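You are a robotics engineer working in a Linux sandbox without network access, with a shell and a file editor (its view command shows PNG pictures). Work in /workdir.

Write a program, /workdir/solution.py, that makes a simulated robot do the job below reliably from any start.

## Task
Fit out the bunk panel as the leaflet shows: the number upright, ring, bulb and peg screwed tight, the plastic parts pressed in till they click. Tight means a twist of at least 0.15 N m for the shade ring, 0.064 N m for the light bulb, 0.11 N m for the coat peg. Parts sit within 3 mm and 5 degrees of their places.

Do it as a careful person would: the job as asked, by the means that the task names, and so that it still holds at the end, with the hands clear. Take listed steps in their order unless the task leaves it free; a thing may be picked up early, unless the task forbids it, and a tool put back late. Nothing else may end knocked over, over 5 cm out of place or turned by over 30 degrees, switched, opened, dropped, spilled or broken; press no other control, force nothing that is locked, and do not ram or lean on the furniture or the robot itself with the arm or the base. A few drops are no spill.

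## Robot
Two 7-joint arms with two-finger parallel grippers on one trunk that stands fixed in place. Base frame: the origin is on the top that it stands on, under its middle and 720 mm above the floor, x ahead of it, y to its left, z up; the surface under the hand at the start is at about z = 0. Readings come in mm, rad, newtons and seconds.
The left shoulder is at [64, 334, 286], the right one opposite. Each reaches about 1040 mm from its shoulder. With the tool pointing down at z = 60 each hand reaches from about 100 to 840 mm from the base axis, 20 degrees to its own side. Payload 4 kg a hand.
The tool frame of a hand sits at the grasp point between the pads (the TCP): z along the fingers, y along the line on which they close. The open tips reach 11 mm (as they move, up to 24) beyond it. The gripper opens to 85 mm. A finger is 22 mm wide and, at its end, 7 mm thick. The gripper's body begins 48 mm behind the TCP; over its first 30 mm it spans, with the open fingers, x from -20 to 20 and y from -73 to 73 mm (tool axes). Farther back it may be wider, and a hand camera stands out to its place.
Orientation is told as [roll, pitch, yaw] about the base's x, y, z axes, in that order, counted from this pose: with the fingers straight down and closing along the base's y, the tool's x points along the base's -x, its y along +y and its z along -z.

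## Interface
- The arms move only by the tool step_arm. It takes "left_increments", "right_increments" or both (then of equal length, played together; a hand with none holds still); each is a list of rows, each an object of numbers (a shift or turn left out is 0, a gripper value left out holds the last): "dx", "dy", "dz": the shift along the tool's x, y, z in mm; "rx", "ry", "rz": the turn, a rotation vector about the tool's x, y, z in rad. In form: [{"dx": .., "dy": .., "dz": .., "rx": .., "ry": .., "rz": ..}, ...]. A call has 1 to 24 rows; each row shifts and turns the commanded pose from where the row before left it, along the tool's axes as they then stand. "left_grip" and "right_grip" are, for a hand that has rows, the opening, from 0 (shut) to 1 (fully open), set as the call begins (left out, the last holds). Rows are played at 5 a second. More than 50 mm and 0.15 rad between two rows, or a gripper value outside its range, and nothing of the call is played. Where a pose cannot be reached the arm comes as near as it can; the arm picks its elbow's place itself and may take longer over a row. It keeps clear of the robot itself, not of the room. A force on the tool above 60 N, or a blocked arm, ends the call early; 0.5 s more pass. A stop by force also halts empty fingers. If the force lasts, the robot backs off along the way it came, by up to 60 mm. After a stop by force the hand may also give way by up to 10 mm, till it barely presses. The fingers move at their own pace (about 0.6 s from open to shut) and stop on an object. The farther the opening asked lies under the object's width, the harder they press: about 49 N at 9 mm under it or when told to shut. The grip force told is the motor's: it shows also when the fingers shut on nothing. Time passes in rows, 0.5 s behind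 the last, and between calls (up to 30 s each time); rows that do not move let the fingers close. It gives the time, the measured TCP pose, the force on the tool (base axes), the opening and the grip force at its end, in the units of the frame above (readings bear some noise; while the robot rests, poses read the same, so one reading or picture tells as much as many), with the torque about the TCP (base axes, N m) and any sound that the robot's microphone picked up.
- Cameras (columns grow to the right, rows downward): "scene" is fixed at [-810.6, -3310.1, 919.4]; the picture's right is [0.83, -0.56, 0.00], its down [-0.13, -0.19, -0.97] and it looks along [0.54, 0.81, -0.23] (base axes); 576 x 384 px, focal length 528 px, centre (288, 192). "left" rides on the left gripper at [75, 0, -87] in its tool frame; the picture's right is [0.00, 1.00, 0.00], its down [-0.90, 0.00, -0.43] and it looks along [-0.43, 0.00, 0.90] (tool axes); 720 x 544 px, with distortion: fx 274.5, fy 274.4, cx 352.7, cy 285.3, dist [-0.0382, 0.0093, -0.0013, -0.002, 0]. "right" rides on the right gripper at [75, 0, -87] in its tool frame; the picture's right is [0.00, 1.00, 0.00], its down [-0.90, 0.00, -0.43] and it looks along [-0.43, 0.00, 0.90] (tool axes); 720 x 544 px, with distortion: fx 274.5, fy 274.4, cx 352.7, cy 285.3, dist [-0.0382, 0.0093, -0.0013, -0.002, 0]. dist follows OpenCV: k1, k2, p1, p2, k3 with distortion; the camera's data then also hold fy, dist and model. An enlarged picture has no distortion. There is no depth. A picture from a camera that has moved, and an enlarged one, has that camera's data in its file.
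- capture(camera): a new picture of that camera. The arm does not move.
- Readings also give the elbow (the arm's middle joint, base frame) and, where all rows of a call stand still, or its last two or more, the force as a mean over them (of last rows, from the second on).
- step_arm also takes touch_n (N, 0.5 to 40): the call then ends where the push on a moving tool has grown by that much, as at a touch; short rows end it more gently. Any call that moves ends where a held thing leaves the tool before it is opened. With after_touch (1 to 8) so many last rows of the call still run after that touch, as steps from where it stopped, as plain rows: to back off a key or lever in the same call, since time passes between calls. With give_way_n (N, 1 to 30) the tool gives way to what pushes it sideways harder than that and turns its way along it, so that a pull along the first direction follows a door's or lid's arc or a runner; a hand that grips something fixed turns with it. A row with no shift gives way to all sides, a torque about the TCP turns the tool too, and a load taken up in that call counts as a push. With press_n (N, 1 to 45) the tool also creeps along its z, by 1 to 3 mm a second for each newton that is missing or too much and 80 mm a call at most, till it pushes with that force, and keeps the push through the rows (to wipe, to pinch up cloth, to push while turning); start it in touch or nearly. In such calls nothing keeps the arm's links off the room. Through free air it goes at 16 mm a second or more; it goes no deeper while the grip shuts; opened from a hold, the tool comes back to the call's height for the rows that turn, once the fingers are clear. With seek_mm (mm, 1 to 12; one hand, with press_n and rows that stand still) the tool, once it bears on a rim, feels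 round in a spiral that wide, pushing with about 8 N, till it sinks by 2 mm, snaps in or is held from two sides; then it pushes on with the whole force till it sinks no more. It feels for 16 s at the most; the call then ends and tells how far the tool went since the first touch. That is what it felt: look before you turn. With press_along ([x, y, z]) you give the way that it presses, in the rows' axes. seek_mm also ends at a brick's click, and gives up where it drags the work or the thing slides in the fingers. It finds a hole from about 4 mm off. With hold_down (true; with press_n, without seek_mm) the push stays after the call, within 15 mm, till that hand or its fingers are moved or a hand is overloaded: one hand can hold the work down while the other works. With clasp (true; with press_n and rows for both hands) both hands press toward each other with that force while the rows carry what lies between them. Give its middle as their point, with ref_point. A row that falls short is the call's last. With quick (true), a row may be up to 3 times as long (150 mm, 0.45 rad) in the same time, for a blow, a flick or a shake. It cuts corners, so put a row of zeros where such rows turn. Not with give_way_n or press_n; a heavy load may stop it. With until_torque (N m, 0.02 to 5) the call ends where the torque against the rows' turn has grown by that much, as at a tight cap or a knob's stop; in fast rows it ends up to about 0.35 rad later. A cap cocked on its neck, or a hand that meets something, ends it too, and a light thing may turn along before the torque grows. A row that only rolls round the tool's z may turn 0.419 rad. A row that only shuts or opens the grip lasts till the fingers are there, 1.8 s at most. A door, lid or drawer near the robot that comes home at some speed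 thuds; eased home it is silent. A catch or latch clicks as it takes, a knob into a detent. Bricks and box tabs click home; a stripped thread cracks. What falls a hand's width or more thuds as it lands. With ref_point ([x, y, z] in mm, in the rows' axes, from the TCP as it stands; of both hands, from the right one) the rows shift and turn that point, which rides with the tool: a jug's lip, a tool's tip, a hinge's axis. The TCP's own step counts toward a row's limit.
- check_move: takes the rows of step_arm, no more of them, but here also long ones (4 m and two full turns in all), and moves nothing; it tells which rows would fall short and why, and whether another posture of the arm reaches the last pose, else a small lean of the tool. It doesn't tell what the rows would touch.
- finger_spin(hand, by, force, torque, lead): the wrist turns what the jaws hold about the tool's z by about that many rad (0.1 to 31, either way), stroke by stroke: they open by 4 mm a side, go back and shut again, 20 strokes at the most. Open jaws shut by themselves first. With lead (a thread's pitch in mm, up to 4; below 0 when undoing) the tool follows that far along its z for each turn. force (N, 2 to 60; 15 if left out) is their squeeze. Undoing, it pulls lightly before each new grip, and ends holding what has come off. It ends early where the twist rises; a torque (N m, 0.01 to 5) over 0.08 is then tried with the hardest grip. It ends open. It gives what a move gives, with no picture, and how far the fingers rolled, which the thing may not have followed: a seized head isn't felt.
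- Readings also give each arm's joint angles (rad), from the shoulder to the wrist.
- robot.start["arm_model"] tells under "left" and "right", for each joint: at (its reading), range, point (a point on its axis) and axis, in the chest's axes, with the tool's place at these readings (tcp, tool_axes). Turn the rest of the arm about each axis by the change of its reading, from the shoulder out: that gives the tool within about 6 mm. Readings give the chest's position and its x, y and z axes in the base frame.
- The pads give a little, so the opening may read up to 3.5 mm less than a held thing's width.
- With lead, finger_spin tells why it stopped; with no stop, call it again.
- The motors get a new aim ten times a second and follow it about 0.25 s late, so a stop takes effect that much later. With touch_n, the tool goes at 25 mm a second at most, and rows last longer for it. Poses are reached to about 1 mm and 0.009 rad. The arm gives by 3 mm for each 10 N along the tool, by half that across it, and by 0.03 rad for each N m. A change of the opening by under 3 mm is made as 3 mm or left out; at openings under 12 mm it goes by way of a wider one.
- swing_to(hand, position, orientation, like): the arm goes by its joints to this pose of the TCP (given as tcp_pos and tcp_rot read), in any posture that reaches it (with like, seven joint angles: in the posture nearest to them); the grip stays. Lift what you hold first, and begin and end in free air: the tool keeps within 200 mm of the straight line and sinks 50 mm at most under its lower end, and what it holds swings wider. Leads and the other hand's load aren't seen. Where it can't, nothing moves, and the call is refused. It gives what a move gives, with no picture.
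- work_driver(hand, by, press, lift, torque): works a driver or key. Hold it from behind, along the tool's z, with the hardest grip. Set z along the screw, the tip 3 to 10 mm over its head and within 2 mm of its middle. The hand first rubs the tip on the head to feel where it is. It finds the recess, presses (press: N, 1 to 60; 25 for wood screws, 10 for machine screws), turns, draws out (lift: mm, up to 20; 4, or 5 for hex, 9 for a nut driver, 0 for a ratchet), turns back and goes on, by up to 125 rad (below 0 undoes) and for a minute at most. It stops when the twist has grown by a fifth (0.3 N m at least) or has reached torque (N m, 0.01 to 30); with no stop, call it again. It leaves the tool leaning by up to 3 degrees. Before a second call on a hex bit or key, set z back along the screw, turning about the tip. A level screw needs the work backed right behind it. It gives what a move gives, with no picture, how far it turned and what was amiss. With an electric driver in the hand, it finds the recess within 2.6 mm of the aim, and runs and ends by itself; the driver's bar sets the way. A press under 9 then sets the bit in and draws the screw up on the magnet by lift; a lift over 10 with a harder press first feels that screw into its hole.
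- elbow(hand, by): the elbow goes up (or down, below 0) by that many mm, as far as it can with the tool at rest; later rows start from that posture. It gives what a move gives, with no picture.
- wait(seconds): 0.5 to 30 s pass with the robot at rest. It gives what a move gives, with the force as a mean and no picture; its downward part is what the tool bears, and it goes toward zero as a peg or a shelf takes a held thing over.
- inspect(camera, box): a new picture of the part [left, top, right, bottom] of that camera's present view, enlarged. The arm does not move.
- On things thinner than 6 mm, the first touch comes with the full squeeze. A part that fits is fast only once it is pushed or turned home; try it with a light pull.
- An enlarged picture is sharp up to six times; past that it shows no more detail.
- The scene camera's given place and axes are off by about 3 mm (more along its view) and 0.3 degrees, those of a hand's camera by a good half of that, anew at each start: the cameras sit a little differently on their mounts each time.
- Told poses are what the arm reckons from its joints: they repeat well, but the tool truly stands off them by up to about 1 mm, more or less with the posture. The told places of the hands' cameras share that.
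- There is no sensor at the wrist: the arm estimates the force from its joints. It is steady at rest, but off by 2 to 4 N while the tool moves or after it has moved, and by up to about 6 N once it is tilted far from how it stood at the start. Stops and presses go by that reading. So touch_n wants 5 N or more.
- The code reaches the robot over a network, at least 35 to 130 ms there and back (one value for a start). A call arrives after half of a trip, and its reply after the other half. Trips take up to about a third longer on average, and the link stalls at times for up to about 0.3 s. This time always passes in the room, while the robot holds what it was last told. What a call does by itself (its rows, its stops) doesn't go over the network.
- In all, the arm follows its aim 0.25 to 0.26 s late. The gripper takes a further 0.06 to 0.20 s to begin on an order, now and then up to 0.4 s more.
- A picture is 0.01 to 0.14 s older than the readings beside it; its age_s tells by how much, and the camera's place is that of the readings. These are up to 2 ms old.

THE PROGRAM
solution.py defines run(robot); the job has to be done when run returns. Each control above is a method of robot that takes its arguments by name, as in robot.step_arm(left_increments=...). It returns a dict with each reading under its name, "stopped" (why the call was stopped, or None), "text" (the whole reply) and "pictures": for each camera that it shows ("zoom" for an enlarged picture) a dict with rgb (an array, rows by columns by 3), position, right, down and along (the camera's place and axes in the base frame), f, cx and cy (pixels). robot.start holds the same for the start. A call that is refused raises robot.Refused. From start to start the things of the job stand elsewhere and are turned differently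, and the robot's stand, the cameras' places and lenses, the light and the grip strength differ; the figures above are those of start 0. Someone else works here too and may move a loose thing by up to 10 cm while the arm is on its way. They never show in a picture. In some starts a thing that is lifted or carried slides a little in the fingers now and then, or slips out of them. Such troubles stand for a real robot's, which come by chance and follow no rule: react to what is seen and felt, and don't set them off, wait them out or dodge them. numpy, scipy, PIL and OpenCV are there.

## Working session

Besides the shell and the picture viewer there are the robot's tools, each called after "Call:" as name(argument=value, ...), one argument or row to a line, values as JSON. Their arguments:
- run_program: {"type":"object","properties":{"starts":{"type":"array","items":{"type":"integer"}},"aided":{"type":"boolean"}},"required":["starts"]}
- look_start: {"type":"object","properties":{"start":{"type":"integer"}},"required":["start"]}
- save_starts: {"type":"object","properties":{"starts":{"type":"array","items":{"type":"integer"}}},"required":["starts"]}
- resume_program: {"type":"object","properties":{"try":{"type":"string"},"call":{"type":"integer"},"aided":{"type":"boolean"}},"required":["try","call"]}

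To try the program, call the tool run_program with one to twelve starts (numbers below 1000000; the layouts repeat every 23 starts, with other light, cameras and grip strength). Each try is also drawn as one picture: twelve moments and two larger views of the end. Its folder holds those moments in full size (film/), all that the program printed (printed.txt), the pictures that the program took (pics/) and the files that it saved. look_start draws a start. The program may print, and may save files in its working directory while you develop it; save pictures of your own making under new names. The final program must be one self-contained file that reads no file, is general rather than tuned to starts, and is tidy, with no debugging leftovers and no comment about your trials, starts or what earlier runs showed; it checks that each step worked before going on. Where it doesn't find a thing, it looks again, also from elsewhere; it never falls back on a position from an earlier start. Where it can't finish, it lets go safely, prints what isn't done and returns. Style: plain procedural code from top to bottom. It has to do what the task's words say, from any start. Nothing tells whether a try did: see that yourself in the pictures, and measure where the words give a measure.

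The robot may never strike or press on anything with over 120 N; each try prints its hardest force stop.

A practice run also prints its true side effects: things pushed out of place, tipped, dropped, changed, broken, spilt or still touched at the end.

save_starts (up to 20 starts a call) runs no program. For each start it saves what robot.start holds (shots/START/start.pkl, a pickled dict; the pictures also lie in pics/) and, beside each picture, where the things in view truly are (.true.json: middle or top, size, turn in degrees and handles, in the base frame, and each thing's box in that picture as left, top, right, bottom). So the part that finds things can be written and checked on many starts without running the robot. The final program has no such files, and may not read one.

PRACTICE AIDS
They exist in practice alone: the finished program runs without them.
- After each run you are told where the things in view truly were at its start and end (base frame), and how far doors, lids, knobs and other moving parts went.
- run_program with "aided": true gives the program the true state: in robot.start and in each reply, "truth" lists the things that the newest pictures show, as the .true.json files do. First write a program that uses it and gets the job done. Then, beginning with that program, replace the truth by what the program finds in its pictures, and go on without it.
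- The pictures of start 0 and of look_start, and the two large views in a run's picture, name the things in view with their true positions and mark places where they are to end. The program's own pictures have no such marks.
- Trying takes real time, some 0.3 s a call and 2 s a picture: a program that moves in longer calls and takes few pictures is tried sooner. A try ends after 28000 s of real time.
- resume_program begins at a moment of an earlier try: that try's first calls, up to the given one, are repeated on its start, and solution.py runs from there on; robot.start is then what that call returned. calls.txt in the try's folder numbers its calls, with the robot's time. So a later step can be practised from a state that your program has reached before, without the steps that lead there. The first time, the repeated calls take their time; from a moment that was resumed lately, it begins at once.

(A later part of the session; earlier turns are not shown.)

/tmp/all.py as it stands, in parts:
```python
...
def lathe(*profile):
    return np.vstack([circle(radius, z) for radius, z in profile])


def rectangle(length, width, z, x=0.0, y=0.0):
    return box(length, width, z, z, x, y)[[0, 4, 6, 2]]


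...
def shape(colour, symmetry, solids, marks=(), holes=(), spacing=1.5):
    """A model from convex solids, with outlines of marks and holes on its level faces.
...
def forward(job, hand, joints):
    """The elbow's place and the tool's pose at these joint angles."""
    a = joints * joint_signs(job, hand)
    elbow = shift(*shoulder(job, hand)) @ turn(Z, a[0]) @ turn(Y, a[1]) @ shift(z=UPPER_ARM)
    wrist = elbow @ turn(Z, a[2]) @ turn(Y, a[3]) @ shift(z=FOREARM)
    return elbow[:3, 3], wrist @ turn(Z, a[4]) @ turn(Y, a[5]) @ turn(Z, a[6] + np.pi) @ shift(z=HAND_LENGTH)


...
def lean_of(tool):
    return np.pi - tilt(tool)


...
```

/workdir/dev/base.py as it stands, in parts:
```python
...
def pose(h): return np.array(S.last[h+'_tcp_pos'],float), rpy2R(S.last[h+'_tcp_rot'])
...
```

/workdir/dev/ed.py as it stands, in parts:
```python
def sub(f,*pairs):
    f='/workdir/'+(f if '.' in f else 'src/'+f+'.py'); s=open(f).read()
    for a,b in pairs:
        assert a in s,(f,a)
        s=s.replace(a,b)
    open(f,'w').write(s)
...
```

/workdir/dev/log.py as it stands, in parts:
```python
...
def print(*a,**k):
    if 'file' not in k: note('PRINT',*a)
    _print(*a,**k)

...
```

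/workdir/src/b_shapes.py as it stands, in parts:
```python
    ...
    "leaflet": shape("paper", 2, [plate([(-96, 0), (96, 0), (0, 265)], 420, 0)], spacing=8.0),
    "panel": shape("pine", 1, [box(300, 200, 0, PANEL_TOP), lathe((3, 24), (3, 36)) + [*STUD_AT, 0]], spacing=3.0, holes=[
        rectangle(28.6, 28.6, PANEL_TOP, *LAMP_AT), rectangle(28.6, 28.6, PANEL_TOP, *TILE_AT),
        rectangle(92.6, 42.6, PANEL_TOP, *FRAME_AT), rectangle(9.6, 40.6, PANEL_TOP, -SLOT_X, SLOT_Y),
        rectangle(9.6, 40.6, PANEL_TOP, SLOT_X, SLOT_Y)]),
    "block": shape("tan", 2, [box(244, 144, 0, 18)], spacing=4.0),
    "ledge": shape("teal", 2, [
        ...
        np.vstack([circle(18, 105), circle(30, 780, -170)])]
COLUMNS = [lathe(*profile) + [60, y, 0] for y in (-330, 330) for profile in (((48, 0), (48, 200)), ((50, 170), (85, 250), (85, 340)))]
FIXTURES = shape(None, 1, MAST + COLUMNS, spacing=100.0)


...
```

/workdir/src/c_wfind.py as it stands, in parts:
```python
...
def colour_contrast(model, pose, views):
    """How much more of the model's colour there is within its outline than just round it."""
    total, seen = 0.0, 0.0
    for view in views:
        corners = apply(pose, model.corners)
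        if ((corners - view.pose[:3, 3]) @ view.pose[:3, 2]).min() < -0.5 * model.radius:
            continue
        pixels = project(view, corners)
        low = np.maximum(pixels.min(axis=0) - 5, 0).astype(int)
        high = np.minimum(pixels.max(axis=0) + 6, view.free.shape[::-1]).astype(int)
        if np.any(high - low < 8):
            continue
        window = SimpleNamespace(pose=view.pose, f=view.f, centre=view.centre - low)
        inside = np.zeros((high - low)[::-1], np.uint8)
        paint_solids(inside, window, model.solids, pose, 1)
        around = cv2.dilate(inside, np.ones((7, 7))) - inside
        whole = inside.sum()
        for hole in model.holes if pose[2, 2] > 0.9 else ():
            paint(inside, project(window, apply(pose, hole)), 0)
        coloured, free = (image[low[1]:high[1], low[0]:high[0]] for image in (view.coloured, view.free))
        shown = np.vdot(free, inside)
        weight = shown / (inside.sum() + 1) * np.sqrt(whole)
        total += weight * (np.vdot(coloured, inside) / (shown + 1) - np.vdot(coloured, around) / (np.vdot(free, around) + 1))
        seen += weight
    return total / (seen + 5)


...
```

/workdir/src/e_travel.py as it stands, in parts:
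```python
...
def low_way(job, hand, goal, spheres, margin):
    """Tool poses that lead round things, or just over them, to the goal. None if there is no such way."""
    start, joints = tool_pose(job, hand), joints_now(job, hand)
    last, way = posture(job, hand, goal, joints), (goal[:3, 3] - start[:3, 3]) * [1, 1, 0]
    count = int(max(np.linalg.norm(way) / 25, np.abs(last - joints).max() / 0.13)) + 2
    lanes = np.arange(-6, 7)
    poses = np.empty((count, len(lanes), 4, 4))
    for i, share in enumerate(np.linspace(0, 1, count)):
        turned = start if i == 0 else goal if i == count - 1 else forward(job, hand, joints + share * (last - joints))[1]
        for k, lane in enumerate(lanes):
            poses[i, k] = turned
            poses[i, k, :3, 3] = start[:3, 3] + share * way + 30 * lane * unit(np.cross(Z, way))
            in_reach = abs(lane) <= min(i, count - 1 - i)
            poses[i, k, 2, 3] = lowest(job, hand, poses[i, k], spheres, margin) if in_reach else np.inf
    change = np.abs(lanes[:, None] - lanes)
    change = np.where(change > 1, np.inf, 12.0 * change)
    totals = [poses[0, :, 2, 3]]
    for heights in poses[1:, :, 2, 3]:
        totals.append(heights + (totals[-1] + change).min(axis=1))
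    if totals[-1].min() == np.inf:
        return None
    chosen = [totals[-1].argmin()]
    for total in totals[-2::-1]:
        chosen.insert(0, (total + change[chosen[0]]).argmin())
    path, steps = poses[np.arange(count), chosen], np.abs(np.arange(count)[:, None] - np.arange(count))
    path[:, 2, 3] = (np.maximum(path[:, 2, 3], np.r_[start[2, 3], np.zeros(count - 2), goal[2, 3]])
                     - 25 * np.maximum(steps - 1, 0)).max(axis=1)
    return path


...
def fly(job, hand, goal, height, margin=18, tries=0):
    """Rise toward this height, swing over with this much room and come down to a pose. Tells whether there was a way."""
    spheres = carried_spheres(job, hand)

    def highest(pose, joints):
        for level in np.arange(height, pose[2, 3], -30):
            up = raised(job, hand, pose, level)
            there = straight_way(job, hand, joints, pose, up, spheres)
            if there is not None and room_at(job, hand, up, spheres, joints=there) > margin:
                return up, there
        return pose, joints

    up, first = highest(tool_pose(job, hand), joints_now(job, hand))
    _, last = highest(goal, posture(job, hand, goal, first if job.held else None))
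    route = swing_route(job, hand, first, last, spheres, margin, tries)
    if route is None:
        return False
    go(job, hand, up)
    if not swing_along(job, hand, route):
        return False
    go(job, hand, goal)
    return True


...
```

```bash
cd /workdir && cat src/g_plan.py src/i_fit.py
```

```text
# ---------------------------------------------------------------- choosing grips

def sides(count, width, point, first=0.0, skew=0.0):
    """Frames at this point whose y is a line on which the fingers can close, each with the part's width there."""
    return [(shift(*point) @ turn(Z, first + 2 * np.pi * i / count) @ turn(X, skew), width) for i in range(count)]


def gripping(depth, tips, fitting_sides, other_sides=(), leans=(0,), flat=False):
    """How a part is held.

    The pads bear round the point of one of the sides, with their tips up to `depth` past it. A flat part
    may also be held by just a corner of the pads. To be fitted, the part is held from above at one of
    these leans, with the tips at the height `tips`.
    """
    depths = [depth * share for share in (1, 0.7, 0.4, 0)] + ([-2, -3.5, -5, -6.5] if flat else [])
    return SimpleNamespace(depths=depths, tips=tips, sides=fitting_sides, leans=np.radians(leans),
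                           all_sides=[*fitting_sides, *other_sides])


QUARTER = np.pi / 2
PLATE_LEANS = (0, -15, 15, -30, 30)
GRIPPING = {
    "holder": gripping(10, 26, sides(ROUND, 26, 36 * Z), sides(ROUND, 48, 18 * Z)),
    "shade": gripping(9, 4, sides(ROUND, 58.4, 12.5 * Z), sides(12, 58, 6.5 * Z), flat=True),
    "ring": gripping(9, 13.5, sides(ROUND, 36.6, 13 * Z)),
    "bulb": gripping(14, 33, sides(ROUND, 45, GLOBE_AT),
                     sides(ROUND, 45, GLOBE_AT, skew=0.5) + sides(ROUND, 45, GLOBE_AT, skew=-0.5)),
    "frame": gripping(5, 9.5, sides(2, 4.4, (BAY_PITCH / 2, 0, 15), QUARTER)),
    **{name: gripping(8, 19, sides(2, 32, 15 * Z), sides(2, 24, 15 * Z, QUARTER) + sides(2, 30, 15 * Z, skew=QUARTER)
                      + sides(2, 30, 15 * Z, skew=-QUARTER)) for name in MODULES},
    "cover": gripping(4, 3, sides(2, 58, 7 * Z), flat=True),
    "peg": gripping(9, 23, sides(ROUND, 30, 32 * Z), sides(12, 22, 7 * Z)),
    "tile": gripping(7, 14.5, sides(4, 36, 17.5 * Z), sides(4, 28, 6 * Z), flat=True),
    **{name: gripping(10, 46, sides(2, 9, (0, 2, 55), QUARTER), sides(2, 64, (0, 2, 9)) + sides(2, 40, 2 * Z)
                      + sides(2, 71, (0, 12, 35.5), skew=QUARTER), PLATE_LEANS, True) for name in BRACKETS},
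    "ledge": gripping(10, 48, sides(2, 9, 57 * Z), sides(2, 68, 34 * Z, skew=QUARTER), PLATE_LEANS, True),
}


def seating(at, z, turns):
    """Where a part sits on the panel, in all its ways round."""
    return [shift(*at, z) @ turn(Z, 2 * np.pi * i / turns) for i in range(turns)]


SEATS = {
    "holder": seating(LAMP_AT, 10, 4),
    "shade": seating(LAMP_AT, 32, ROUND),
    "ring": seating(LAMP_AT, 34, ROUND),
    "bulb": seating(LAMP_AT, 38, ROUND),
    "frame": seating(FRAME_AT, 10, 2),
    **{name: seating((FRAME_AT[0] + i * BAY_PITCH, FRAME_AT[1]), 14, 2) for i, name in enumerate(MODULES, -1)},
    "cover": seating(FRAME_AT, 27, 2),
    "peg": seating(STUD_AT, 24, ROUND),
    "tile": seating(TILE_AT, 12, 1),
    **{name: seating((side * SLOT_X, SLOT_Y), 9, 1) for side, name in zip((-1, 1), BRACKETS)},
    "ledge": seating((0, SLOT_Y + 18), 24, 1),
}
# How high over its seat a part stands on the start of its thread, the pitch, and the twist (N m) to end with.
THREADS = {"ring": SimpleNamespace(start=6.5, pitch=2.0, twist=0.25),
           "bulb": SimpleNamespace(start=8.4, pitch=2.8, twist=0.1),
           "peg": SimpleNamespace(start=3.5, pitch=1.0, twist=0.17)}
STEEPEST = np.radians(61)
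APPROACH = 65.0


def tilt(pose):
    return np.arccos(np.clip(pose[2, 2], -1, 1))


def lean_of(tool):
    return np.pi - tilt(tool)


def base_pose(job, base):
    return np.eye(4) if base is None else job.places[base]


def seats_for(job, name):
    """The poses on the panel that are right for a part."""
    return SEATS[name][:1 if name == "frame" and name in job.read else None]


def grip_pose(side, lean, depth, width):
    """The tool's pose in the part's frame."""
    return side @ turn(Y, lean) @ DOWN @ shift(z=depth - tip_reach(width))


def awkwardness(job, hand, tool, gaps, name):
    """How tight a squeeze it is to bring the tool here along its z; infinite where it can't be done."""
    spheres, back = hand_spheres(*(round(gap) for gap in gaps)), tool @ shift(z=-APPROACH)
    in_bays = name == "frame" and gaps[0] < 10
    room = room_at(job, hand, tool, spheres, [name, "panel"] if in_bays else [name])
    if room < 1.5 or room_at(job, hand, back, spheres, [name]) < 8:
        return np.inf
    joints, before = posture(job, hand, tool), posture(job, hand, back)
    if np.abs(joints - before).max() > 1.2 or room_at(job, hand, between(tool, back, 0.4), spheres, [name]) < 2:
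        return np.inf
    if room_at(job, hand, shift(z=30) @ tool, spheres, [name]) < 2:
        return np.inf
    strain = np.maximum(0, np.maximum(JOINT_LOW + 0.35 - joints, joints - JOINT_HIGH + 0.35)).sum()
    return 8 / (room + 1) + 2 * strain + 0.15 * abs(joints[6])


def taking(job, name, pose, hand, grip, width):
    """One way to take a part, with its cost."""
    tool = pose @ grip
    cost, opening = min((awkwardness(job, hand, tool, (width, width + spare), name) + 9 / spare - 0.5, width + spare)
                        for spare in (16, 9))
    here, there = tool_pose(job, hand), tool @ shift(z=-APPROACH)
    cost += min(1.5, distance(here, there) / 100 + 2 * angle_between(here, there)) + job.setbacks * job.random.random()
    return SimpleNamespace(hand=hand, grip=grip, width=width, opening=opening, cost=cost,
                           joints=posture(job, hand, tool))


def bound_for(job, plan, base, seat, cost):
    """A way to take a part and bring it to this pose on a base.

    The less the joints turn on the way, the better. A wrist that has to bend through straight is worst.
    """
    there = posture(job, plan.hand, base_pose(job, base) @ seat @ plan.grip, plan.joints)
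    if there is None:
        cost = np.inf
    else:
        cost += 0.15 * np.linalg.norm(there - plan.joints) ** 1.5 + 4 * (there[5] * plan.joints[5] < 0.1)
    return SimpleNamespace(**{**vars(plan), "base": base, "seat": seat, "cost": cost})


def plan_fitting(job, name, pose):
    """The best way to take an upright part from this pose straight to its seat, or None."""
    how, plans, seatings = GRIPPING[name], [], {}
    for hand, (side, width), lean in product(HANDS, how.sides, how.leans) if tilt(pose) < 0.2 else ():
        grip = grip_pose(side, lean, side[2, 3] - how.tips, width)
        plan = taking(job, name, pose, hand, grip, width)
        for seat in seats_for(job, name) if plan.cost < np.inf else ():
            tool = job.places["panel"] @ seat @ grip
            key = hand, lean, *np.rint(tool[:2, 0] * 20)
            if key not in seatings:
                seatings[key] = awkwardness(job, hand, tool, (width, width + 9), name)
            if seatings[key] < np.inf:
                plans.append(bound_for(job, plan, "panel", seat, plan.cost + seatings[key] + 7 * abs(lean)))
    return min((plan for plan in plans if plan.cost < np.inf), key=lambda plan: plan.cost, default=None)


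def reaches(job, hand, spot):
    """Whether this hand can come straight down on a spot."""
    return all(any(posture(job, hand, shift(*spot, z) @ turn(Z, yaw) @ DOWN) is not None for yaw in (0, np.pi))
               for z in (20, 80))


def staging_places(job, name, pose, rest):
    """Where a part could be set down in this rest: the name of a base and a pose on it, the nearest first."""
    yaws = [turn(Z, yaw) for yaw in np.radians(np.arange(0, 360, 30))]
    if name == "bulb" and tilt(rest) < 0.1:
        return [("stand", yaw @ rest) for yaw in yaws if "stand" in job.places]
    goal, reach = (job.places["panel"] @ SEATS[name][0])[:2, 3], SHAPES[name].radius + 25
    spots = [spot for spot in job.spots if clearance(job, np.array([[*spot, 15]]), np.array([reach]), [name]) > 0]
    fitters = [hand for hand in HANDS if reaches(job, hand, goal)]
    spots.sort(key=lambda spot: np.linalg.norm(spot - pose[:2, 3]) + 0.7 * np.linalg.norm(spot - goal)
               + 60 * job.setbacks * job.random.random()
               + 1000 * (tilt(pose) < 0.2 and not any(reaches(job, hand, spot) for hand in fitters)))
    return [(None, shift(*spot) @ yaw @ rest) for spot in spots[:40] for yaw in yaws]


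@lru_cache(maxsize=None)
def grips_well(name, rank, lean, depth):
    """Whether the open fingers pass the part itself, and the shut ones bear on it with enough of their pads."""
    model, (side, width) = SHAPES[name], GRIPPING[name].all_sides[rank]
    if name == "frame":
        return abs(lean) < 0.6
    grip, shut, opened = grip_pose(side, lean, depth, width), hand_spheres(round(width)), hand_spheres(round(width + 9))
    for spheres, back, least in [(shut, 0, -1.0)] + [(opened, back, 1.0) for back in range(0, 40, 4)]:
        if np.min(outside(model, apply(grip @ shift(z=-back), spheres[:, :3])) - spheres[:, 3]) < least:
            return False
    pad = np.array(list(product(range(-10, 11), [width / 2], tip_reach(width) - np.arange(0.5, 30))))
    return all(np.sum(outside(model, apply(grip, pad * [1, sign, 1])) < 1) > 25 for sign in (-1, 1))


def takings(job, name, pose):
    """All the ways in which a part at this pose can be taken."""
    how, plans = GRIPPING[name], []
    slope = max(0.13, min(abs((pose @ side)[2, 1]) for side, _ in how.all_sides) + 0.05)
    for rank, (side, width) in enumerate(how.all_sides):
        for hand, lean in product(HANDS, np.radians(np.arange(-180, 180, 15))):
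            tool = pose @ grip_pose(side, lean, 0, width)
            if abs(tool[2, 1]) > slope or lean_of(tool) > STEEPEST or posture(job, hand, tool) is None:
                continue
            for depth in (depth for depth in how.depths if grips_well(name, rank, lean, depth)):
                plan = taking(job, name, pose, hand, grip_pose(side, lean, depth, width), width)
                shallow = 1.5 * (1 - max(depth, 0) / how.depths[0]) - 0.1 * min(depth, 0)
                plan.cost += shallow + lean_of(tool) ** 2 + (rank >= len(how.sides))
                plans.append(plan)
    return [plan for plan in plans if plan.cost < np.inf]


def placing_of(name, goal):
    """A key that is the same for poses of a part that look about alike."""
    return tuple(np.rint(np.r_[goal[:2, 3] / 10, goal[:2, 2] * 5, goal[:2, 0] * 5 * (SHAPES[name].symmetry < 4)]))


def stagings(job, name, pose, plans, rest, ruled_out=()):
    """Ways to take a part by one of these plans and set it down in this rest, roughly the best first."""
    turns = SHAPES[name].symmetry if tilt(rest) > 0.1 else 1
    twins = [turn(Z, 2 * np.pi * i / turns) for i in range(turns)]
    options = [(plan.cost + lean_of(rest @ twin @ plan.grip) ** 2 + 3 * abs((rest @ twin @ plan.grip)[2, 1]), plan, twin)
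               for plan in plans for twin in twins if lean_of(rest @ twin @ plan.grip) < STEEPEST]
    places = staging_places(job, name, pose, rest)
    ways = [(cost + k / 60, i, k) for i, (cost, _, _) in enumerate(options) for k in range(len(places))]
    for cost, i, k in sorted(ways)[:50000]:
        (_, plan, twin), (base, seat) = options[i], places[k]
        goal = base_pose(job, base) @ seat @ twin
        if placing_of(name, goal) not in ruled_out:
            cost += awkwardness(job, plan.hand, goal @ plan.grip, (plan.width, plan.width + 18), name)
            if cost < np.inf:
                yield bound_for(job, plan, base, seat @ twin, cost)


def plan_staging(job, name, pose):
    """A way to stand a part where it can be taken for fitting, or else to lay it where it can be stood up."""
    plans = takings(job, name, pose)
    rests = [rest for rest in SHAPES[name].rests if tilt(rest) < tilt(pose) + 0.3]
    for rest in sorted(rests, key=lambda rest: tilt(rest) + apply(rest, SHAPES[name].middle)[2] / 1000):
        ruled_out = set()
        ways = stagings(job, name, pose, plans, rest, ruled_out)
        for _ in range(12):
            for plan in sorted(islice(ways, 300), key=lambda plan: plan.cost):
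                goal = base_pose(job, plan.base) @ plan.seat
                if placing_of(name, goal) not in ruled_out and len(ruled_out) < 30 and leads_on(job, name, pose, goal):
                    return plan
                ruled_out.add(placing_of(name, goal))
            if len(ruled_out) >= 30:
                break
    return None


def leads_on(job, name, pose, goal):
    """Whether a part at `goal` is a step nearer to being fitted than at `pose`."""
    if tilt(goal) < 0.1:
        return plan_fitting(job, name, goal) is not None
    if tilt(goal) < tilt(pose) - 0.3:
        return True
    plans = [plan for plan in takings(job, name, goal) if plan.cost < 7]
    return any(next(stagings(job, name, goal, plans, rest), None)
               for rest in SHAPES[name].rests if tilt(rest) < tilt(goal) - 0.3)


# ---------------------------------------------------------------- fitting

CLICKING = ("holder", "frame", *MODULES, "cover", "tile")
CATCH_HEIGHT = 4.0


def press_home(job, hand, most):
    """Press harder and harder, up to this force or till there is a click, and ease off again."""
    force = 0
    while force < most and job.at_work not in job.fast:
        force += 15
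        press(job, hand, force)
    if force == 45 and job.at_work not in job.fast:
        move(job, hand, shift(z=-3) @ tool_pose(job, hand), pace=1)
    for easier in (30, 18, 9, 3):
        if easier < force:
            press(job, hand, easier, 4)


def press_on_top(job, hand, name):
    """Press a part with the finger tips, unless it has clicked already."""
    for _ in range(2):
        if name in job.fast:
            return
        pose, gap, job.at_work = job.places[name], 40 if name == "cover" else 0, name
        point = apply(pose, [BAY_PITCH / 2 * (name == "frame"), 0, SHAPES[name].corners[:, 2].max()])
        tools = [shift(*point) @ turn(Z, heading_of(pose) + yaw) @ DOWN @ shift(z=-tip_reach(gap))
                 for yaw in np.arange(0, 2 * np.pi, np.pi if name in ("frame", "cover") else np.pi / 6)]
        tool = min(tools, key=lambda tool: angle_between(tool, tool_pose(job, hand))
                   + min(awkwardness(job, hand, shift(z=3) @ tool, (gap,), name), 99))
        set_fingers(job, hand, gap)
        travel(job, hand, shift(z=14) @ tool)
        move(job, hand, shift(z=-12) @ tool, pace=3, touch_n=7)
        press_home(job, hand, 45)
        go(job, hand, shift(z=APPROACH) @ tool, pace=15)
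    if name not in job.fast:
        raise Trouble(f"the {name} did not click")


def screw(job, goal):
    """Let the held part stand on its thread, take it squarely and turn it till it is tight.

    If it binds early or doesn't get tight, it is undone again.
    """
    name, hand, width = job.held.name, job.held.hand, job.held.width
    thread, rolled, stopped = THREADS[name], 0.0, ""
    job.places[name], job.held = shift(z=thread.start) @ goal, None
    set_fingers(job, hand, width + 9)
    side = shift(*job.places[name][:3, 3]) @ turn(Z, heading_of(tool_pose(job, hand) @ DOWN))
    go(job, hand, grip_pose(side, 0, -GRIPPING[name].tips, width), pace=4)
    for _ in range(4):
        if not stopped:
            reply = call(job, "finger_spin", hand=hand, by=20.0, force=20.0, torque=thread.twist, lead=thread.pitch)
            rolled, stopped = rolled + abs(reply.get("fingers rolled", 0)), reply["stopped"] or ""
    if "torque asked" in stopped and rolled > 3 * np.pi:
        job.fast.add(name)
    elif "nothing" not in stopped:
        call(job, "finger_spin", hand=hand, by=-min(rolled + 6, 31), force=40.0, lead=-thread.pitch)
    set_fingers(job, hand, width + 12)
    back_off(job, hand)
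    if name not in job.fast:
        raise Trouble(f"the {name} did not screw on")


def meets_catch(job, goal):
    """Whether the held module, brought down to where a catch would stop it, bears on one."""
    if height_over(job, goal) < CATCH_HEIGHT + 1:
        return False
    press(job, job.held.hand, 10)
    press(job, job.held.hand, 3, 4)
    return height_over(job, goal) > 2


def reject_frame(job):
    """Put the held module back, and note that the frame has to be taken out and turned round."""
    job.places["frame"] = job.places["frame"] @ turn(Z, np.pi)
    job.read.add("frame")
    job.fast.discard("frame")
    job.fitted.remove("frame")
    lift(job, 12)
    set_down(job, None, job.held.origin)


def check_seated(job, name, hand):
    """Make sure from a picture that a part sits in its place, and note it as fitted."""
    picture = take_picture(job, hand, apply(job.places[name], SHAPES[name].corners), 45)
    measure_base(job, "panel", take_picture(job, hand), 4.0)
    measure_base(job, "panel", picture, 0.7)
    goal = min((job.places["panel"] @ seat for seat in seats_for(job, name)),
               key=lambda seat: angle_between(seat, job.places[name]))
    pose, agreement = measure(SHAPES[name], shift(z=2) @ goal, [picture], np.array([1, 1, 3, 0.03, 0.03, 0.03]),
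                              scenery(job, name))
    if name not in job.fast and (agreement < 0.5 or distance(pose, goal) > 4 or tilt(pose) > 0.09):
        raise Trouble(f"the {name} does not sit in its place")
    note_fitted(job, name, goal)


def note_fitted(job, name, pose):
    job.places[name] = job.places["panel"] @ SEATS[name][0] if name == "frame" else pose
    job.fitted.append(name)


def seat_part(job, seat):
    """Put the held part in its seat and make it fast.

    The frame looks the same both ways round, but a module meets a catch only in its own bay. So the frame is
    left loose till the first module has shown that it lies the right way round.
    """
    name, hand = job.held.name, job.held.hand
    height = {"frame": 0, MODULES[0]: CATCH_HEIGHT}.get(name, -4)
    goal = bring_down(job, "panel", [seat, *seats_for(job, name)], height)
    if name in THREADS:
        screw(job, goal)
    elif name == "frame":
        let_go(job, 9)
    elif name == MODULES[0]:
        if not meets_catch(job, goal):
            return reject_frame(job)
        let_go(job, 9)
        press_on_top(job, hand, "frame")
        press_on_top(job, hand, name)
    elif name in CLICKING:
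        press_home(job, hand, 30)
        let_go(job, 9)
        press_on_top(job, hand, name)
    else:
        press_home(job, hand, 15)
        if height_over(job, goal) > 3:
            press_home(job, hand, 30)
        let_go(job, 9)
    check_seated(job, name, hand)


def free_hand(job):
    """Put back what is held, or note where it was lost, and leave the hand clear."""
    held = job.held
    if holding(job) and held.name not in job.fast:
        try:
            lift(job, 12)
            return set_down(job, None, held.origin)
        except Trouble as trouble:
            print(f"The {held.name} is let down where it is: {trouble}.")
    if job.held is not None:
        if holding(job):
            lower(job, held_pose(job)[2, 3] + 50)
        let_go(job, 12)


def recover(job, name):
    """After a trouble, empty the hand and see where things are."""
    if job.held is not None:
        job.doubted.add(job.held.name)
        free_hand(job)
    for thing in [thing for thing in SHAPES if thing in job.doubted | {name} and thing not in job.fast]:
        job.doubted.discard(thing)
        find_again(job, thing)


def fit(job, name):
    """Take a part and bring it a step nearer to being fitted."""
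    if name in job.fast:
        return note_fitted(job, name, job.places["panel"] @ SEATS[name][0])
    plan = approach(job, name)
    take(job, name, plan)
    if plan.base == "panel":
        seat_part(job, plan.seat)
    else:
        set_down(job, plan.base, plan.seat)


def fit_all(job):
    """Fit the parts in the leaflet's order. Stops at one that won't go on."""
    goes, troubled = dict.fromkeys(SEATS, 0), False
    while len(job.fitted) < len(SEATS):
        name = next(name for name in SEATS if name not in job.fitted)
        goes[name] += 1
        if goes[name] > 14:
            return
        job.setbacks = min(max(0, goes[name] - 3), 4)
        try:
            if troubled:
                recover(job, name)
            troubled = False
            fit(job, name)
        except (Trouble, job.robot.Refused) as trouble:
            print(f"Trying again: {trouble}.")
            troubled = True


def finish(job):
    """Let go, take the hands clear and tell what is left to do."""
    try:
        if job.held is not None:
            free_hand(job)
        for hand in HANDS:
            travel(job, hand, PARKED[hand])
    except (Trouble, job.robot.Refused) as trouble:
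        print(f"The arms are not parked: {trouble}.")
    left = [name for name in SEATS if name not in job.fitted or name == "frame" and name not in job.fast]
    print("Not fitted: " + ", ".join(left) + "." if left else "All parts are fitted.")


def begin(robot):
    job = SimpleNamespace(
        robot=robot, readings=dict(robot.start), arms=robot.start["arm_model"],
        chest=np.array(robot.start["chest position"]), random=np.random.default_rng(0),
        camera_error={hand: np.eye(4) for hand in HANDS},
        lenses={hand: lens_of(robot.start["pictures"][hand]) for hand in HANDS},
        eyes=[],  # where the pictures were taken from
        places={},  # the pose of each thing that isn't in a hand
        spots=[],  # bare spots on the table
        read=set(),  # parts whose hidden way round is known
        doubted=set(),  # things that may not be at their places
        cornered={},  # the places at which the fingers could not get round a part
        fitted=[],  # parts that sit in their seats
        fast=set(),  # parts that have clicked or are screwed tight
        held=None, at_work=None, setbacks=0)
    job.parked = {hand: arm_spheres(job, hand, pose, hand_spheres(85)[-7:], posture(job, hand, pose))
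                  for hand, pose in PARKED.items()}
    job.mount = {hand: inverse(tool_pose(job, hand)) @ camera_pose(robot.start["pictures"][hand]) for hand in HANDS}
    return job


def run(robot):
    job = begin(robot)
    try:
        first_look(job)
        fit_all(job)
    except (Trouble, robot.Refused) as trouble:
        print(f"Stopped: {trouble}.")
    finish(job)
```

```bash
cd /workdir && cat src/h_handle.py
```

```text
# ---------------------------------------------------------------- finding a part again

def level_at(job, point):
    """The height of the top on which a loose part at this point lies."""
    for base, half, top in (("panel", (150, 100), PANEL_TOP), ("block", (122, 72), 18.0)):
        if base in job.places and np.all(np.abs(apply(inverse(job.places[base]), point)[:2]) < half):
            return top
    return 0.0


def settled(job, name, pose):
    """The pose let down on the top under the part, if it seems to rest on that."""
    model = SHAPES[name]
    gap = apply(pose, model.corners)[:, 2].min() - level_at(job, apply(pose, model.middle))
    return shift(z=-gap) @ pose if abs(gap) < 2.5 else pose


def in_seat(job, name):
    """Whether a part stands sunk in its seat, some way at least."""
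    pose, seat = job.places[name], job.places["panel"] @ SEATS[name][0]
    return (tilt(pose) < 0.2 and np.linalg.norm((pose - seat)[:2, 3]) < 5
            and pose[2, 3] < seat[2, 3] + sunk(job, name, seat) - 4)


def note_place(job, name, pose):
    """Note where a thing is. The fitted parts go with the panel."""
    for rider in job.fitted if name == "panel" else ():
        job.places[rider] = pose @ inverse(job.places[name]) @ job.places[rider]
    job.places[name] = pose


def seen_again(job, name, picture):
    """Measure a thing near its known place. Tells whether it is still there."""
    model, old, others = SHAPES[name], job.places[name], scenery(job, name)
    middle, guesses = apply(old, model.middle), [old]
    if name not in IN_BLOCK or tilt(old) > 0.2:
        guesses.append(search(model, [picture], others, [middle[:2]], level_at(job, middle))[0])
    pose, agreement = best_of(measure(model, settled(job, name, guess), [picture], STEADY, others, reach=5.0)
                              for guess in guesses if guess is not None)
    there = agreement > 0.55 and np.linalg.norm(apply(pose, model.middle) - middle) < 30
    if there:
        job.places[name] = nearest_twin(name, pose, old)
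    return there


def believable(job, name, pose):
    """1 for a pose at which a part rests on something, less where it would float, and 0 off the table or in it."""
    points = apply(pose, SHAPES[name].edges[:, 0])
    if not on_table(points) or points[:, 2].min() < -5:
        return 0.0
    return 1.0 if min(points[:, 2].min(), clearance(job, points, np.zeros(len(points)), [name])) < 5 else 0.6


def best_match(job, name, pictures, expected=None):
    """Where views from several sides show a thing, lying anyhow or standing in its seat. Gives a pose and a score.

    Views that were aimed at an expected pose say less about places far from it.
    """
    model, others = SHAPES[name], scenery(job, name, *(job.fitted if name == "panel" else ()))
    found = [search(model, pictures, others)]
    if name in SEATS:
        seat = job.places["panel"] @ SEATS[name][0]
        guesses = [shift(z=z) @ seat for z in np.arange(0, sunk(job, name, seat), 5)]
        guesses += [] if expected is None else [expected]
        found += [(pose, 0.85 * score * believable(job, name, pose))
                  for pose, score in search_in_space(model, pictures, others, guesses)]
    if expected is not None:
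        found = [(pose, score / 2 if score and distance(pose, expected) > 170 else score) for pose, score in found]
    return best_of(found)


def found_near(job, name, pose):
    """Look for a thing round this pose, from three sides. Tells whether it was found."""
    point = apply(pose, SHAPES[name].middle) * [1, 1, 0] + 30 * Z
    directions = [Z] + [sight_line(heading, 1.05) for heading in np.arange(8) * np.pi / 4]
    pictures = [look_at(job, name, point, directions, 270, 170) for _ in range(3)]
    found, score = best_match(job, name, pictures, pose)
    in_slot = name in IN_BLOCK and score > 0 and tilt(found) < 0.2 and confirmed(job, name, found, pictures) is not None
    sure = in_slot or score > SURE - 0.025 * job.setbacks
    if sure:
        note_place(job, name, nearest_twin(name, found, pose))
    return sure


def find_again(job, name):
    """Look for a thing round its last known place, and failing that all over the table."""
    if name != "frame":
        job.read.discard(name)
    if name in job.places and found_near(job, name, job.places[name]):
        return
    for x in (300, 230, 370):
        pose, score = best_match(job, name, survey(job, x))
        if score > FOUND / 2 and found_near(job, name, pose):
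            return
    raise Trouble(f"the {name} was not found")


def look_from_aside(job, name):
    """Learn from a low view which end of a module is its face, or how the holder's plug is turned."""
    pose = job.places[name]
    headings = np.arctan2(pose[1, 2], pose[0, 2]) + np.array([0, 0.4, -0.4] if name in MODULES else [0, 0.8, 1.6, 2.4])
    directions = [sight_line(heading + back, elevation) for elevation in (0.75, 0.87, 1.0)
                  for heading in headings for back in (0, np.pi)]
    picture = look_at(job, name, apply(pose, (15 if name in MODULES else 8) * Z), directions, 200, 50)
    if not seen_again(job, name, picture):
        return find_again(job, name)
    turned = (turned_by_face if name in MODULES else turned_by_plug)(job.places[name], picture)
    if turned is not None:
        job.places[name] = turned
        job.read.add(name)


# ---------------------------------------------------------------- taking a part

def ways_out(job, name):
    """Shifts that would slide a loose part away from what stands round it, the most promising first."""
    pose, model = job.places[name], SHAPES[name]
    middle, outline, ways = apply(pose, model.middle), apply(pose, model.edges[::3, 0]), []
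    level, radii = level_at(job, middle), np.zeros(len(outline))
    for heading in np.arange(16) * np.pi / 8 if clearance(job, outline, radii, [name]) > -4 else ():
        way = 60 * sight_line(heading, 0)
        rooms = [clearance(job, outline + share * way, radii, [name, "panel", "block"] if level else [name])
                 for share in np.linspace(0, 1, 7)]
        if min(rooms) > min(rooms[0], 2) - 1.5 and on_table(outline + 1.5 * way):
            to_bare_spot = min((np.linalg.norm((middle + way)[:2] - spot) for spot in job.spots), default=0)
            from_before = min(np.linalg.norm(middle + way - before) for before in job.cornered[name])
            over_edge = level_at(job, middle + 1.3 * way) != level
            ways.append((way, np.mean(rooms) - 0.2 * to_bare_spot + from_before - 25 * over_edge))
    return [way for way, _ in leading(ways, 16)]


def drag(job, name):
    """Draw a part that the fingers can't get round into the open, with their shut tips pressed on its top."""
    pose, model = job.places[name], SHAPES[name]
    plumb = apply(pose, model.middle) + np.arange(60)[:, None] * Z
    top = plumb[np.flatnonzero(outside(model, apply(inverse(pose), plumb)) < 1).max(initial=0)]
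    tools = [(hand, shift(*top + 11 * np.sin(lean) * Z) @ turn(Z, yaw) @ turn(Y, lean) @ DOWN @ shift(z=-tip_reach(0)))
             for hand, yaw, lean in product(HANDS, np.arange(12) * np.pi / 6, (0, 0.35, -0.35, 0.7, -0.7))]
    for way in ways_out(job, name):
        costs = [sum(awkwardness(job, hand, shift(*share * way) @ tool, (0,), name) for share in (0, 0.5, 1))
                 + 3 * lean_of(tool) for hand, tool in tools]
        if min(costs) < np.inf:
            hand, tool = tools[np.argmin(costs)]
            travel(job, hand, tool @ shift(z=-APPROACH))
            set_fingers(job, hand, 0)
            go(job, hand, shift(z=8) @ tool, pace=15)
            move(job, hand, shift(z=-6) @ tool, pace=3, touch_n=6)
            move(job, hand, shift(*way) @ tool_pose(job, hand), pace=4, press_n=7,
                 press_along=(tool[:3, :3].T @ -Z).tolist())
            job.places[name] = shift(*way) @ pose
            go(job, hand, shift(z=20) @ tool_pose(job, hand), pace=8)
            return back_off(job, hand)


def approach(job, name):
    """Bring a hand before a part, ready to take it. Gives the plan."""
    for _ in range(7):
        for needed in (name, "stand") if name == "bulb" else (name,):
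            if needed not in job.places:
                find_again(job, needed)
        if name == "holder" and in_seat(job, name):
            job.places[name][:3, :3] = job.places["panel"][:3, :3]
            job.read.add(name)
        pose = job.places[name]
        unread = abs(pose[2, 2]) < 0.7 if name in MODULES else name == "holder" and tilt(pose) < 0.2
        if unread and name not in job.read:
            look_from_aside(job, name)
            continue
        plan = plan_fitting(job, name, pose) or plan_staging(job, name, pose)
        if plan is None:
            job.cornered.setdefault(name, []).append(apply(pose, SHAPES[name].middle))
            if len(job.cornered[name]) > 1:
                drag(job, name)
            raise Trouble(f"no way to take the {name}")
        travel(job, plan.hand, pose @ plan.grip @ shift(z=-APPROACH))
        picture = take_picture(job, plan.hand, apply(pose, SHAPES[name].corners), 20)
        if not seen_again(job, name, picture):
            find_again(job, name)
            continue
        found = job.places[name]
        if name == "tile" and tilt(found) < 0.2:
            found = turned_by_number(found, picture)
        if name in MODULES and abs(found[2, 2]) > 0.7:
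            found = turned_by_face(found, picture)
        if name == "bulb" and tilt(found) < 0.3:
            found = leaning_in_stand(job, found, picture)
        if name == "holder" and max(tilt(pose), tilt(found)) < 0.2:
            found[:3, :3] = pose[:3, :3]
        if found is None:
            raise Trouble(f"the marks on the {name} could not be read")
        job.places[name] = found
        if distance(pose, found) < 8 and angle_between(pose, found) < 0.2:
            return plan
    raise Trouble(f"the {name} could not be lined up")


def back_off(job, hand):
    go(job, hand, tool_pose(job, hand) @ shift(z=-APPROACH), pace=15)


def holding(job):
    held = job.held
    return (held is not None and abs(finger_gap(job, held.hand) - held.width) < 2.5
            and job.readings[held.hand + "_grip_force"] > 4)


def held_pose(job):
    return tool_pose(job, job.held.hand) @ inverse(job.held.grip)


def sunk(job, name, pose):
    """How far a part at this pose has to rise to come clear of other things."""
    outline = np.vstack([SHAPES[name].edges[:, 0], SHAPES[name].corners])
    points = apply(pose, np.vstack([outline, outline * Z]))
    return next((z for z in range(99) if clearance(job, points + (z + 1) * Z, np.zeros(len(points)), [name]) > 0.9), 0)


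def lift(job, height):
    """Draw the held part straight up till it is this far clear."""
    hand = job.held.hand
    go(job, hand, shift(z=sunk(job, job.held.name, held_pose(job)) + height) @ tool_pose(job, hand), pace=8)


def take(job, name, plan):
    """Close the fingers on a part and lift it."""
    hand, pose = plan.hand, job.places[name]
    tool = pose @ plan.grip
    move(job, hand, tool @ shift(z=5 - APPROACH), opening=plan.opening)
    stopped = move(job, hand, tool, pace=5, touch_n=9)["stopped"]
    if not stopped:
        set_fingers(job, hand, plan.width - (6 if name == "bulb" else 12))
    if stopped or abs(finger_gap(job, hand) - plan.width) > 3.5:
        set_fingers(job, hand, plan.opening)
        go(job, hand, tool @ shift(z=-APPROACH), pace=15)
        raise Trouble(f"the fingers missed the {name}")
    job.held = SimpleNamespace(name=name, hand=hand, width=finger_gap(job, hand), origin=job.places.pop(name),
                               grip=inverse(pose) @ tool_pose(job, hand))
    job.at_work = name
    lift(job, 20)


# ---------------------------------------------------------------- placing a part

IN_FINGERS = np.array([3, 0.5, 2.5, 0.02, 0.1, 0.02])


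def still_held(job):
    if not holding(job):
        raise Trouble(f"the {job.held.name} slipped out")


def measure_held(job, picture):
    """Measure how the held part sits in the fingers, where it may have slid or swivelled.

    A globe looks the same at any slant, so a fit of the bulb counts the more, the more of its cap shows.
    """
    held, others = job.held, scenery(job)
    model, tool, expected = SHAPES[held.name], tool_pose(job, held.hand), held_pose(job)
    pads = apply(expected, GRIPPING[held.name].sides[0][0][:3, 3])

    def shown(pose):
        return visible_edges(model, pose, picture, others)[2].sum() + 1 if held.name == "bulb" else 1

    def fitted(guess, share, doubt):
        pose, agreement = measure(model, guess, [picture], IN_FINGERS * share, others, axes=tool, reach=7.0 * share)
        return pose, agreement * min(1.1, shown(pose) / shown(expected)) - doubt

    found = [fitted(expected, share, 0.0) for share in (0.4, 1.0)]
    if max(score for _, score in found) < 0.6:
        slips = [about(pads, turn(tool[:3, 1], swivel)) for swivel in (-0.6, -0.4, -0.2, 0.2, 0.4, 0.6)]
        slips += [shift(*(x * tool[:3, 0] + z * tool[:3, 2])) for x in (-14, -7, 0, 7, 14) for z in (0, 7, 14)]
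        found += [fitted(slip @ expected, 1.0, 0.15) for slip in slips]
    pose, score = best_of(found)
    if score < 0.3:
        raise Trouble(f"the {held.name} was not seen in the fingers")
    held.grip = inverse(pose) @ tool


def assembly(job):
    """A model of the panel with the parts that are fitted."""
    parts = [(SHAPES[name], inverse(job.places["panel"]) @ job.places[name]) for name in ("panel", *job.fitted)]
    edges = [model.edges @ pose[:3, :3].T + np.outer([1, 0, 0, 0], pose[:3, 3]) for model, pose in parts]
    return SimpleNamespace(edges=np.vstack(edges), middle=SHAPES["panel"].middle,
                           solids=[solid(apply(pose, body.points)) for model, pose in parts for body in model.solids])


def measure_base(job, base, picture, slack):
    """Measure the panel or the stand, which may be about `slack` mm off its known place."""
    model, riders = (assembly(job), job.fitted) if base == "panel" else (SHAPES[base], [])
    others = scenery(job, base, *riders) + ([(SHAPES[job.held.name], held_pose(job))] if job.held else [])
    level = shift(*job.places[base][:2, 3]) @ turn(Z, heading_of(job.places[base]))
    spread = np.array([slack, slack, 0.8, 0.002, 0.002, slack / 200])
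    pose, agreement = measure(model, level, [picture], spread, others, reach=1 + 2 * slack)
    if agreement < 0.45:
        job.doubted.add(base)
        raise Trouble(f"the {base} was not seen")
    note_place(job, base, pose)


def line_up(job, base, seats, height):
    """Hold the part this high over one of its seats, as a picture shows both. Gives that seat's pose."""
    held = job.held

    def tool_for(seat):
        return shift(z=height) @ base_pose(job, base) @ seat @ held.grip

    seat = seats[0]
    for _ in range(4):
        travel(job, held.hand, tool_for(seat))
        still_held(job)
        corners = SHAPES[held.name].corners
        picture = take_picture(job, held.hand, np.vstack([apply(held_pose(job), corners),
                                                          apply(base_pose(job, base) @ seat, corners)]), 35)
        measure_held(job, picture)
        if base is not None:
            measure_base(job, base, take_picture(job, held.hand) if base == "panel" else picture, 4.0)
            measure_base(job, base, picture, 0.7)
        here = tool_pose(job, held.hand)
        seat = min(seats, key=lambda seat: angle_between(here, tool_for(seat))
                   + 10 * (posture(job, held.hand, tool_for(seat)) is None))
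        if distance(here, tool_for(seat)) < 4 and angle_between(here, tool_for(seat)) < 0.08:
            return base_pose(job, base) @ seat
    raise Trouble(f"the {held.name} could not be lined up")


def hover(job, goal, height):
    """Hold the part this high over its goal, as exactly as the arm can."""
    tool = shift(z=height) @ goal @ job.held.grip
    for slack in (0.2, 1.2):
        if distance(tool_pose(job, job.held.hand), tool) > slack:
            move(job, job.held.hand, tool, pace=4)


def height_over(job, goal):
    return held_pose(job)[2, 3] - goal[2, 3]


def lower(job, length):
    """Lower the held part by this much, or till it bears."""
    hand = job.held.hand
    move(job, hand, shift(z=-length) @ tool_pose(job, hand), pace=2.5, touch_n=7)


def press(job, hand, force, rows=6, **options):
    """Push straight down with this force."""
    along = tool_pose(job, hand)[:3, :3].T @ -Z
    play(job, hand, [{}] * rows, press_n=force, press_along=along.tolist(), **(options or {"give_way_n": 3}))


def bring_down(job, base, seats, height):
    """Bring the held part down to this height over one of its seats, or till it bears there. Gives that seat's pose.

    Where it sticks on the way or meets the rim of a hole, a light push or a search by feel lets it in.
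    """
    held = job.held
    rim = max(sunk(job, held.name, base_pose(job, base) @ seats[0]), 4)
    bearing = THREADS[held.name].start if held.name in THREADS and base == "panel" else max(height, 0)
    for askew in (0, 0, 4, -4, 8, -8) if held.name == "holder" and base else (0, 0, 0):
        goal = line_up(job, base, seats, rim + 8)
        hover(job, goal @ turn(Z, np.radians(askew)), rim + 2)
        lower(job, height_over(job, goal) - height)
        still_held(job)
        if rim > 6 and height_over(job, goal) > bearing + 2.5:
            press(job, held.hand, 12)
            if height_over(job, goal) > rim - 2.5:
                press(job, held.hand, 10, seek_mm=4)
            press(job, held.hand, 3, 4)
        if bearing - 6 < height_over(job, goal) < max(rim - 2.5, 6):
            return goal
        go(job, held.hand, shift(z=rim + 8 - height_over(job, goal)) @ tool_pose(job, held.hand), pace=5)
    raise Trouble(f"the {held.name} met something")


def let_go(job, spare):
    """Open the fingers, note where the part is left, and back off."""
    held = job.held
    job.places[held.name], job.held = held_pose(job), None
    set_fingers(job, held.hand, held.width + spare)
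    back_off(job, held.hand)


def set_down(job, base, seat):
    """Stand or lay the held part at this pose on the stand or, with no base, on the table."""
    name, goal = job.held.name, bring_down(job, base, [seat], -1)
    if height_over(job, goal) > 4:
        lower(job, height_over(job, goal) + 1)
    let_go(job, 18)
    job.places[name] = goal
```

```bash
cd /workdir && cat dev/ed.py && cat > /tmp/p.py <<'EOF'
exec(open('/workdir/dev/ed.py').read())
sub('b_shapes',
('''    "panel": shape("pine", 1, [box(300, 200, 0, PANEL_TOP), lathe((3, 24), (3, 36)) + [*STUD_AT, 0]], spacing=3.0, holes=[
        rectangle(28.6, 28.6, PANEL_TOP, *LAMP_AT), rectangle(28.6, 28.6, PANEL_TOP, *TILE_AT),
        rectangle(92.6, 42.6, PANEL_TOP, *FRAME_AT), rectangle(9.6, 40.6, PANEL_TOP, -SLOT_X, SLOT_Y),
        rectangle(9.6, 40.6, PANEL_TOP, SLOT_X, SLOT_Y)]),
''','''    "panel": shape("pine", 1, [box(300, 200, 0, PANEL_TOP), lathe((3, 24), (3, 36)) + [*STUD_AT, 0]], spacing=3.0,
                   holes=[rectangle(28.6, 28.6, PANEL_TOP, *LAMP_AT), rectangle(28.6, 28.6, PANEL_TOP, *TILE_AT),
                          rectangle(92.6, 42.6, PANEL_TOP, *FRAME_AT), rectangle(9.6, 40.6, PANEL_TOP, -SLOT_X, SLOT_Y),
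                          rectangle(9.6, 40.6, PANEL_TOP, SLOT_X, SLOT_Y)]),
'''),
('''COLUMNS = [lathe(*profile) + [60, y, 0] for y in (-330, 330) for profile in (((48, 0), (48, 200)), ((50, 170), (85, 250), (85, 340)))]
''','''COLUMNS = [lathe(*profile) + [60, y, 0] for y in (-330, 330)
           for profile in (((48, 0), (48, 200)), ((50, 170), (85, 250), (85, 340)))]
'''))
sub('c_wfind',
('''        total += weight * (np.vdot(coloured, inside) / (shown + 1) - np.vdot(coloured, around) / (np.vdot(free, around) + 1))
''','''        total += weight * (np.vdot(coloured, inside) / (shown + 1)
                           - np.vdot(coloured, around) / (np.vdot(free, around) + 1))
'''))
sub('e_travel',
('''        turned = start if i == 0 else goal if i == count - 1 else forward(job, hand, joints + share * (last - joints))[1]
''','''        turned = {0: start, count - 1: goal}.get(i, forward(job, hand, joints + share * (last - joints))[1])
'''),
('''"""Rise toward this height, swing over with this much room and come down to a pose. Tells whether there was a way."""''',
 '''"""Rise toward this height, swing over with this much room and come down to a pose. Tells whether it could."""'''))
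sub('g_plan',
('''    options = [(plan.cost + lean_of(rest @ twin @ plan.grip) ** 2 + 3 * abs((rest @ twin @ plan.grip)[2, 1]), plan, twin)
               for plan in plans for twin in twins if lean_of(rest @ twin @ plan.grip) < STEEPEST]
''','''    tools = [(rest @ twin @ plan.grip, plan, twin) for plan in plans for twin in twins]
    options = [(plan.cost + lean_of(tool) ** 2 + 3 * abs(tool[2, 1]), plan, twin)
               for tool, plan, twin in tools if lean_of(tool) < STEEPEST]
'''))
EOF
python3 /tmp/p.py
python3 - <<'EOF'
import glob
for f in sorted(glob.glob('/workdir/src/*.py')):
    s=open(f).read()
    body=s.strip('\n')
    new=('' if f.endswith('a_head.py') else '\n\n')+body+'\n'
    if new!=s: print('fixed',f); open(f,'w').write(new)
EOF
cat src/*.py > /tmp/clean.py; awk 'length>120 {print FNR": "length}' /tmp/clean.py; python3 - <<'EOF'
import re
s=open('/tmp/clean.py').read()
print(len(s.splitlines()), [m.start() for m in re.finditer(r'\n\n\n\n',s)], [s[m.start()-30:m.end()+30] for m in re.finditer(r'[^\n]\n\n(def |# ---)',s)])
EOF
cat mk.sh; OMP_NUM_THREADS=1 timeout 550 python3 dev/t_sim.py 0 1 5 2>&1 | tail -20
```

```text
def sub(f,*pairs):
    f='/workdir/'+(f if '.' in f else 'src/'+f+'.py'); s=open(f).read()
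    for a,b in pairs:
        assert a in s,(f,a)
        s=s.replace(a,b)
    open(f,'w').write(s)
def redef(f,name,new):
    """replace the top-level function `name` by new text"""
    import re
    f='/workdir/'+(f if '.' in f else 'src/'+f+'.py'); s=open(f).read(); a=s.index('def %s('%name)
    m=re.search(r'\n\n\n(?=\S)',s[a:]); b=a+m.start() if m else len(s.rstrip('\n'))
    s=s[:a]+new.strip('\n')+s[b:] if new.strip() else s[:a].rstrip('\n')+s[b:]
    open(f,'w').write(s)
fixed /workdir/src/a_head.py
fixed /workdir/src/b_shapes.py
fixed /workdir/src/c_vision.py
fixed /workdir/src/d_kin.py
2160 [] ['------------------------- poses\n\ndef shift(x=0.0, y=0.0, z=0.0):\n  ', '------------------------ shapes\n\ndef box(length, width, low, high, ', '---------------------- pictures\n\ndef project(picture, points):\n    ', '------------ measuring by edges\n\ndef hidden(eye, points, solids, po', '----------------- reading marks\n\ndef face_shades(picture, pose, poi', '---------------- choosing grips\n\ndef sides(count, width, point, fir', '---------- finding a part again\n\ndef level_at(job, point):\n    """T', '----------------- taking a part\n\ndef ways_out(job, name):\n    """Sh']
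#!/bin/bash
cd /workdir; cat src/*.py dev/log.py "$@" > solution.py; python3 -c "import solution"
0 cpu 19 sim 3296 high 79 takes 16 {} {'the ring did not screw on.': 14} Not fitted: ring, bulb, fr
1 cpu 18 sim 3302 high 92 takes 16 {} {'the ring did not screw on.': 14} Not fitted: ring, bulb, fr
5 cpu 12 sim 3264 high 79 takes 16 {} {'the ring did not screw on.': 14} Not fitted: ring, bulb, fr
```

```bash
cd /workdir && grep -n "finger_spin" -A6 dev/t_sim.py dev/sim*.py dev/mock*.py 2>/dev/null | head -40; cat runs/028*/log.txt | grep -a "finger_spin" | grep -ao "stop[^|]\{0,140\}" | sed 's/[0-9.]\+/N/g' | sort | uniq -c | sort -rn | head; grep -a "finger_spin" runs/028_start70/log.txt | cut -c1-400 | head
```

```text
dev/t_sim.py:38:    def finger_spin(s,**k): s.t+=100; return {**s.reply('twist'),'fingers rolled':18}
dev/t_sim.py-39-    def elbow(s,hand,by):
dev/t_sim.py-40-        s.t+=2; q=follow(s.job,hand,s.q[hand],forward(s.job,hand,s.q[hand])[1],elbow_up=True)
dev/t_sim.py-41-        if q is not None: s.q[hand]=q
dev/t_sim.py-42-        return s.reply()
dev/t_sim.py-43-def mkjob(places,spots,seed=0):
dev/t_sim.py-44-    job=SimpleNamespace(readings={},arms=ST['arm_model'],chest=np.array(ST['chest position']),mount={h:MOUNT for h in HANDS},held=None,camera_error={h:np.eye(4) for h in HANDS},places=dict(places),spots=spots,fitted=[],read=set(),fast=set(),doubted=set(),cornered={},eyes=[],at_work=None)
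[119 310]     finger_spin l 0 {'by': 20.0, 'force': 20.0, 'torque': 0.25, 'lead': 2.0} -> [264.0, 99.9, 71.6] F [-0.4, 0.7, -0.4] M [-0.25, -0.11, -0.03] gap 53.2 0.0   {'fingers rolled': 16.406, 'strokes': 6}
[120 336]     finger_spin l 0 {'by': 20.0, 'force': 20.0, 'torque': 0.25, 'lead': 2.0} -> [264.1, 100.2, 71.3] F [-0.3, 0.3, -1.2] M [-0.12, -0.1, 0.11] gap 52.4 0.0  the twist at the wrist rose to the torque asked for {'fingers rolled': 2.496, 'strokes': 3}
[161 472]     finger_spin r 0 {'by': 20.0, 'force': 20.0, 'torque': 0.1, 'lead': 2.8} -> [263.5, 99.4, 95.9] F [0.5, 1.1, 3.0] M [-0.2, 0.13, -0.07] gap 63.6 0.1   {'fingers rolled': 16.057, 'strokes': 6}
[162 498]     finger_spin r 0 {'by': 20.0, 'force': 20.0, 'torque': 0.1, 'lead': 2.8} -> [264.1, 98.5, 96.0] F [2.4, -1.2, 1.6] M [0.1, 0.22, -0.11] gap 63.6 0.0  the twist at the wrist rose to the torque asked for {'fingers rolled': 2.513, 'strokes': 3}
[550 1247]     finger_spin l 0 {'by': 20.0, 'force': 20.0, 'torque': 0.17, 'lead': 1.0} -> [376.8, 208.4, 71.1] F [0.2, -0.5, 0.0] M [0.14, -0.13, 0.04] gap 44.0 0.1   {'fingers rolled': 16.755, 'strokes': 6}
[551 1299]     finger_spin l 0 {'by': 20.0, 'force': 20.0, 'torque': 0.17, 'lead': 1.0} -> [377.2, 208.5, 70.6] F [-0.2, 0.8, -0.8] M [-0.2, 0.04, 0.18] gap 43.2 0.1  the twist at the wrist rose to the torque asked for {'fingers rolled': 7.854, 'strokes': 5}
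```

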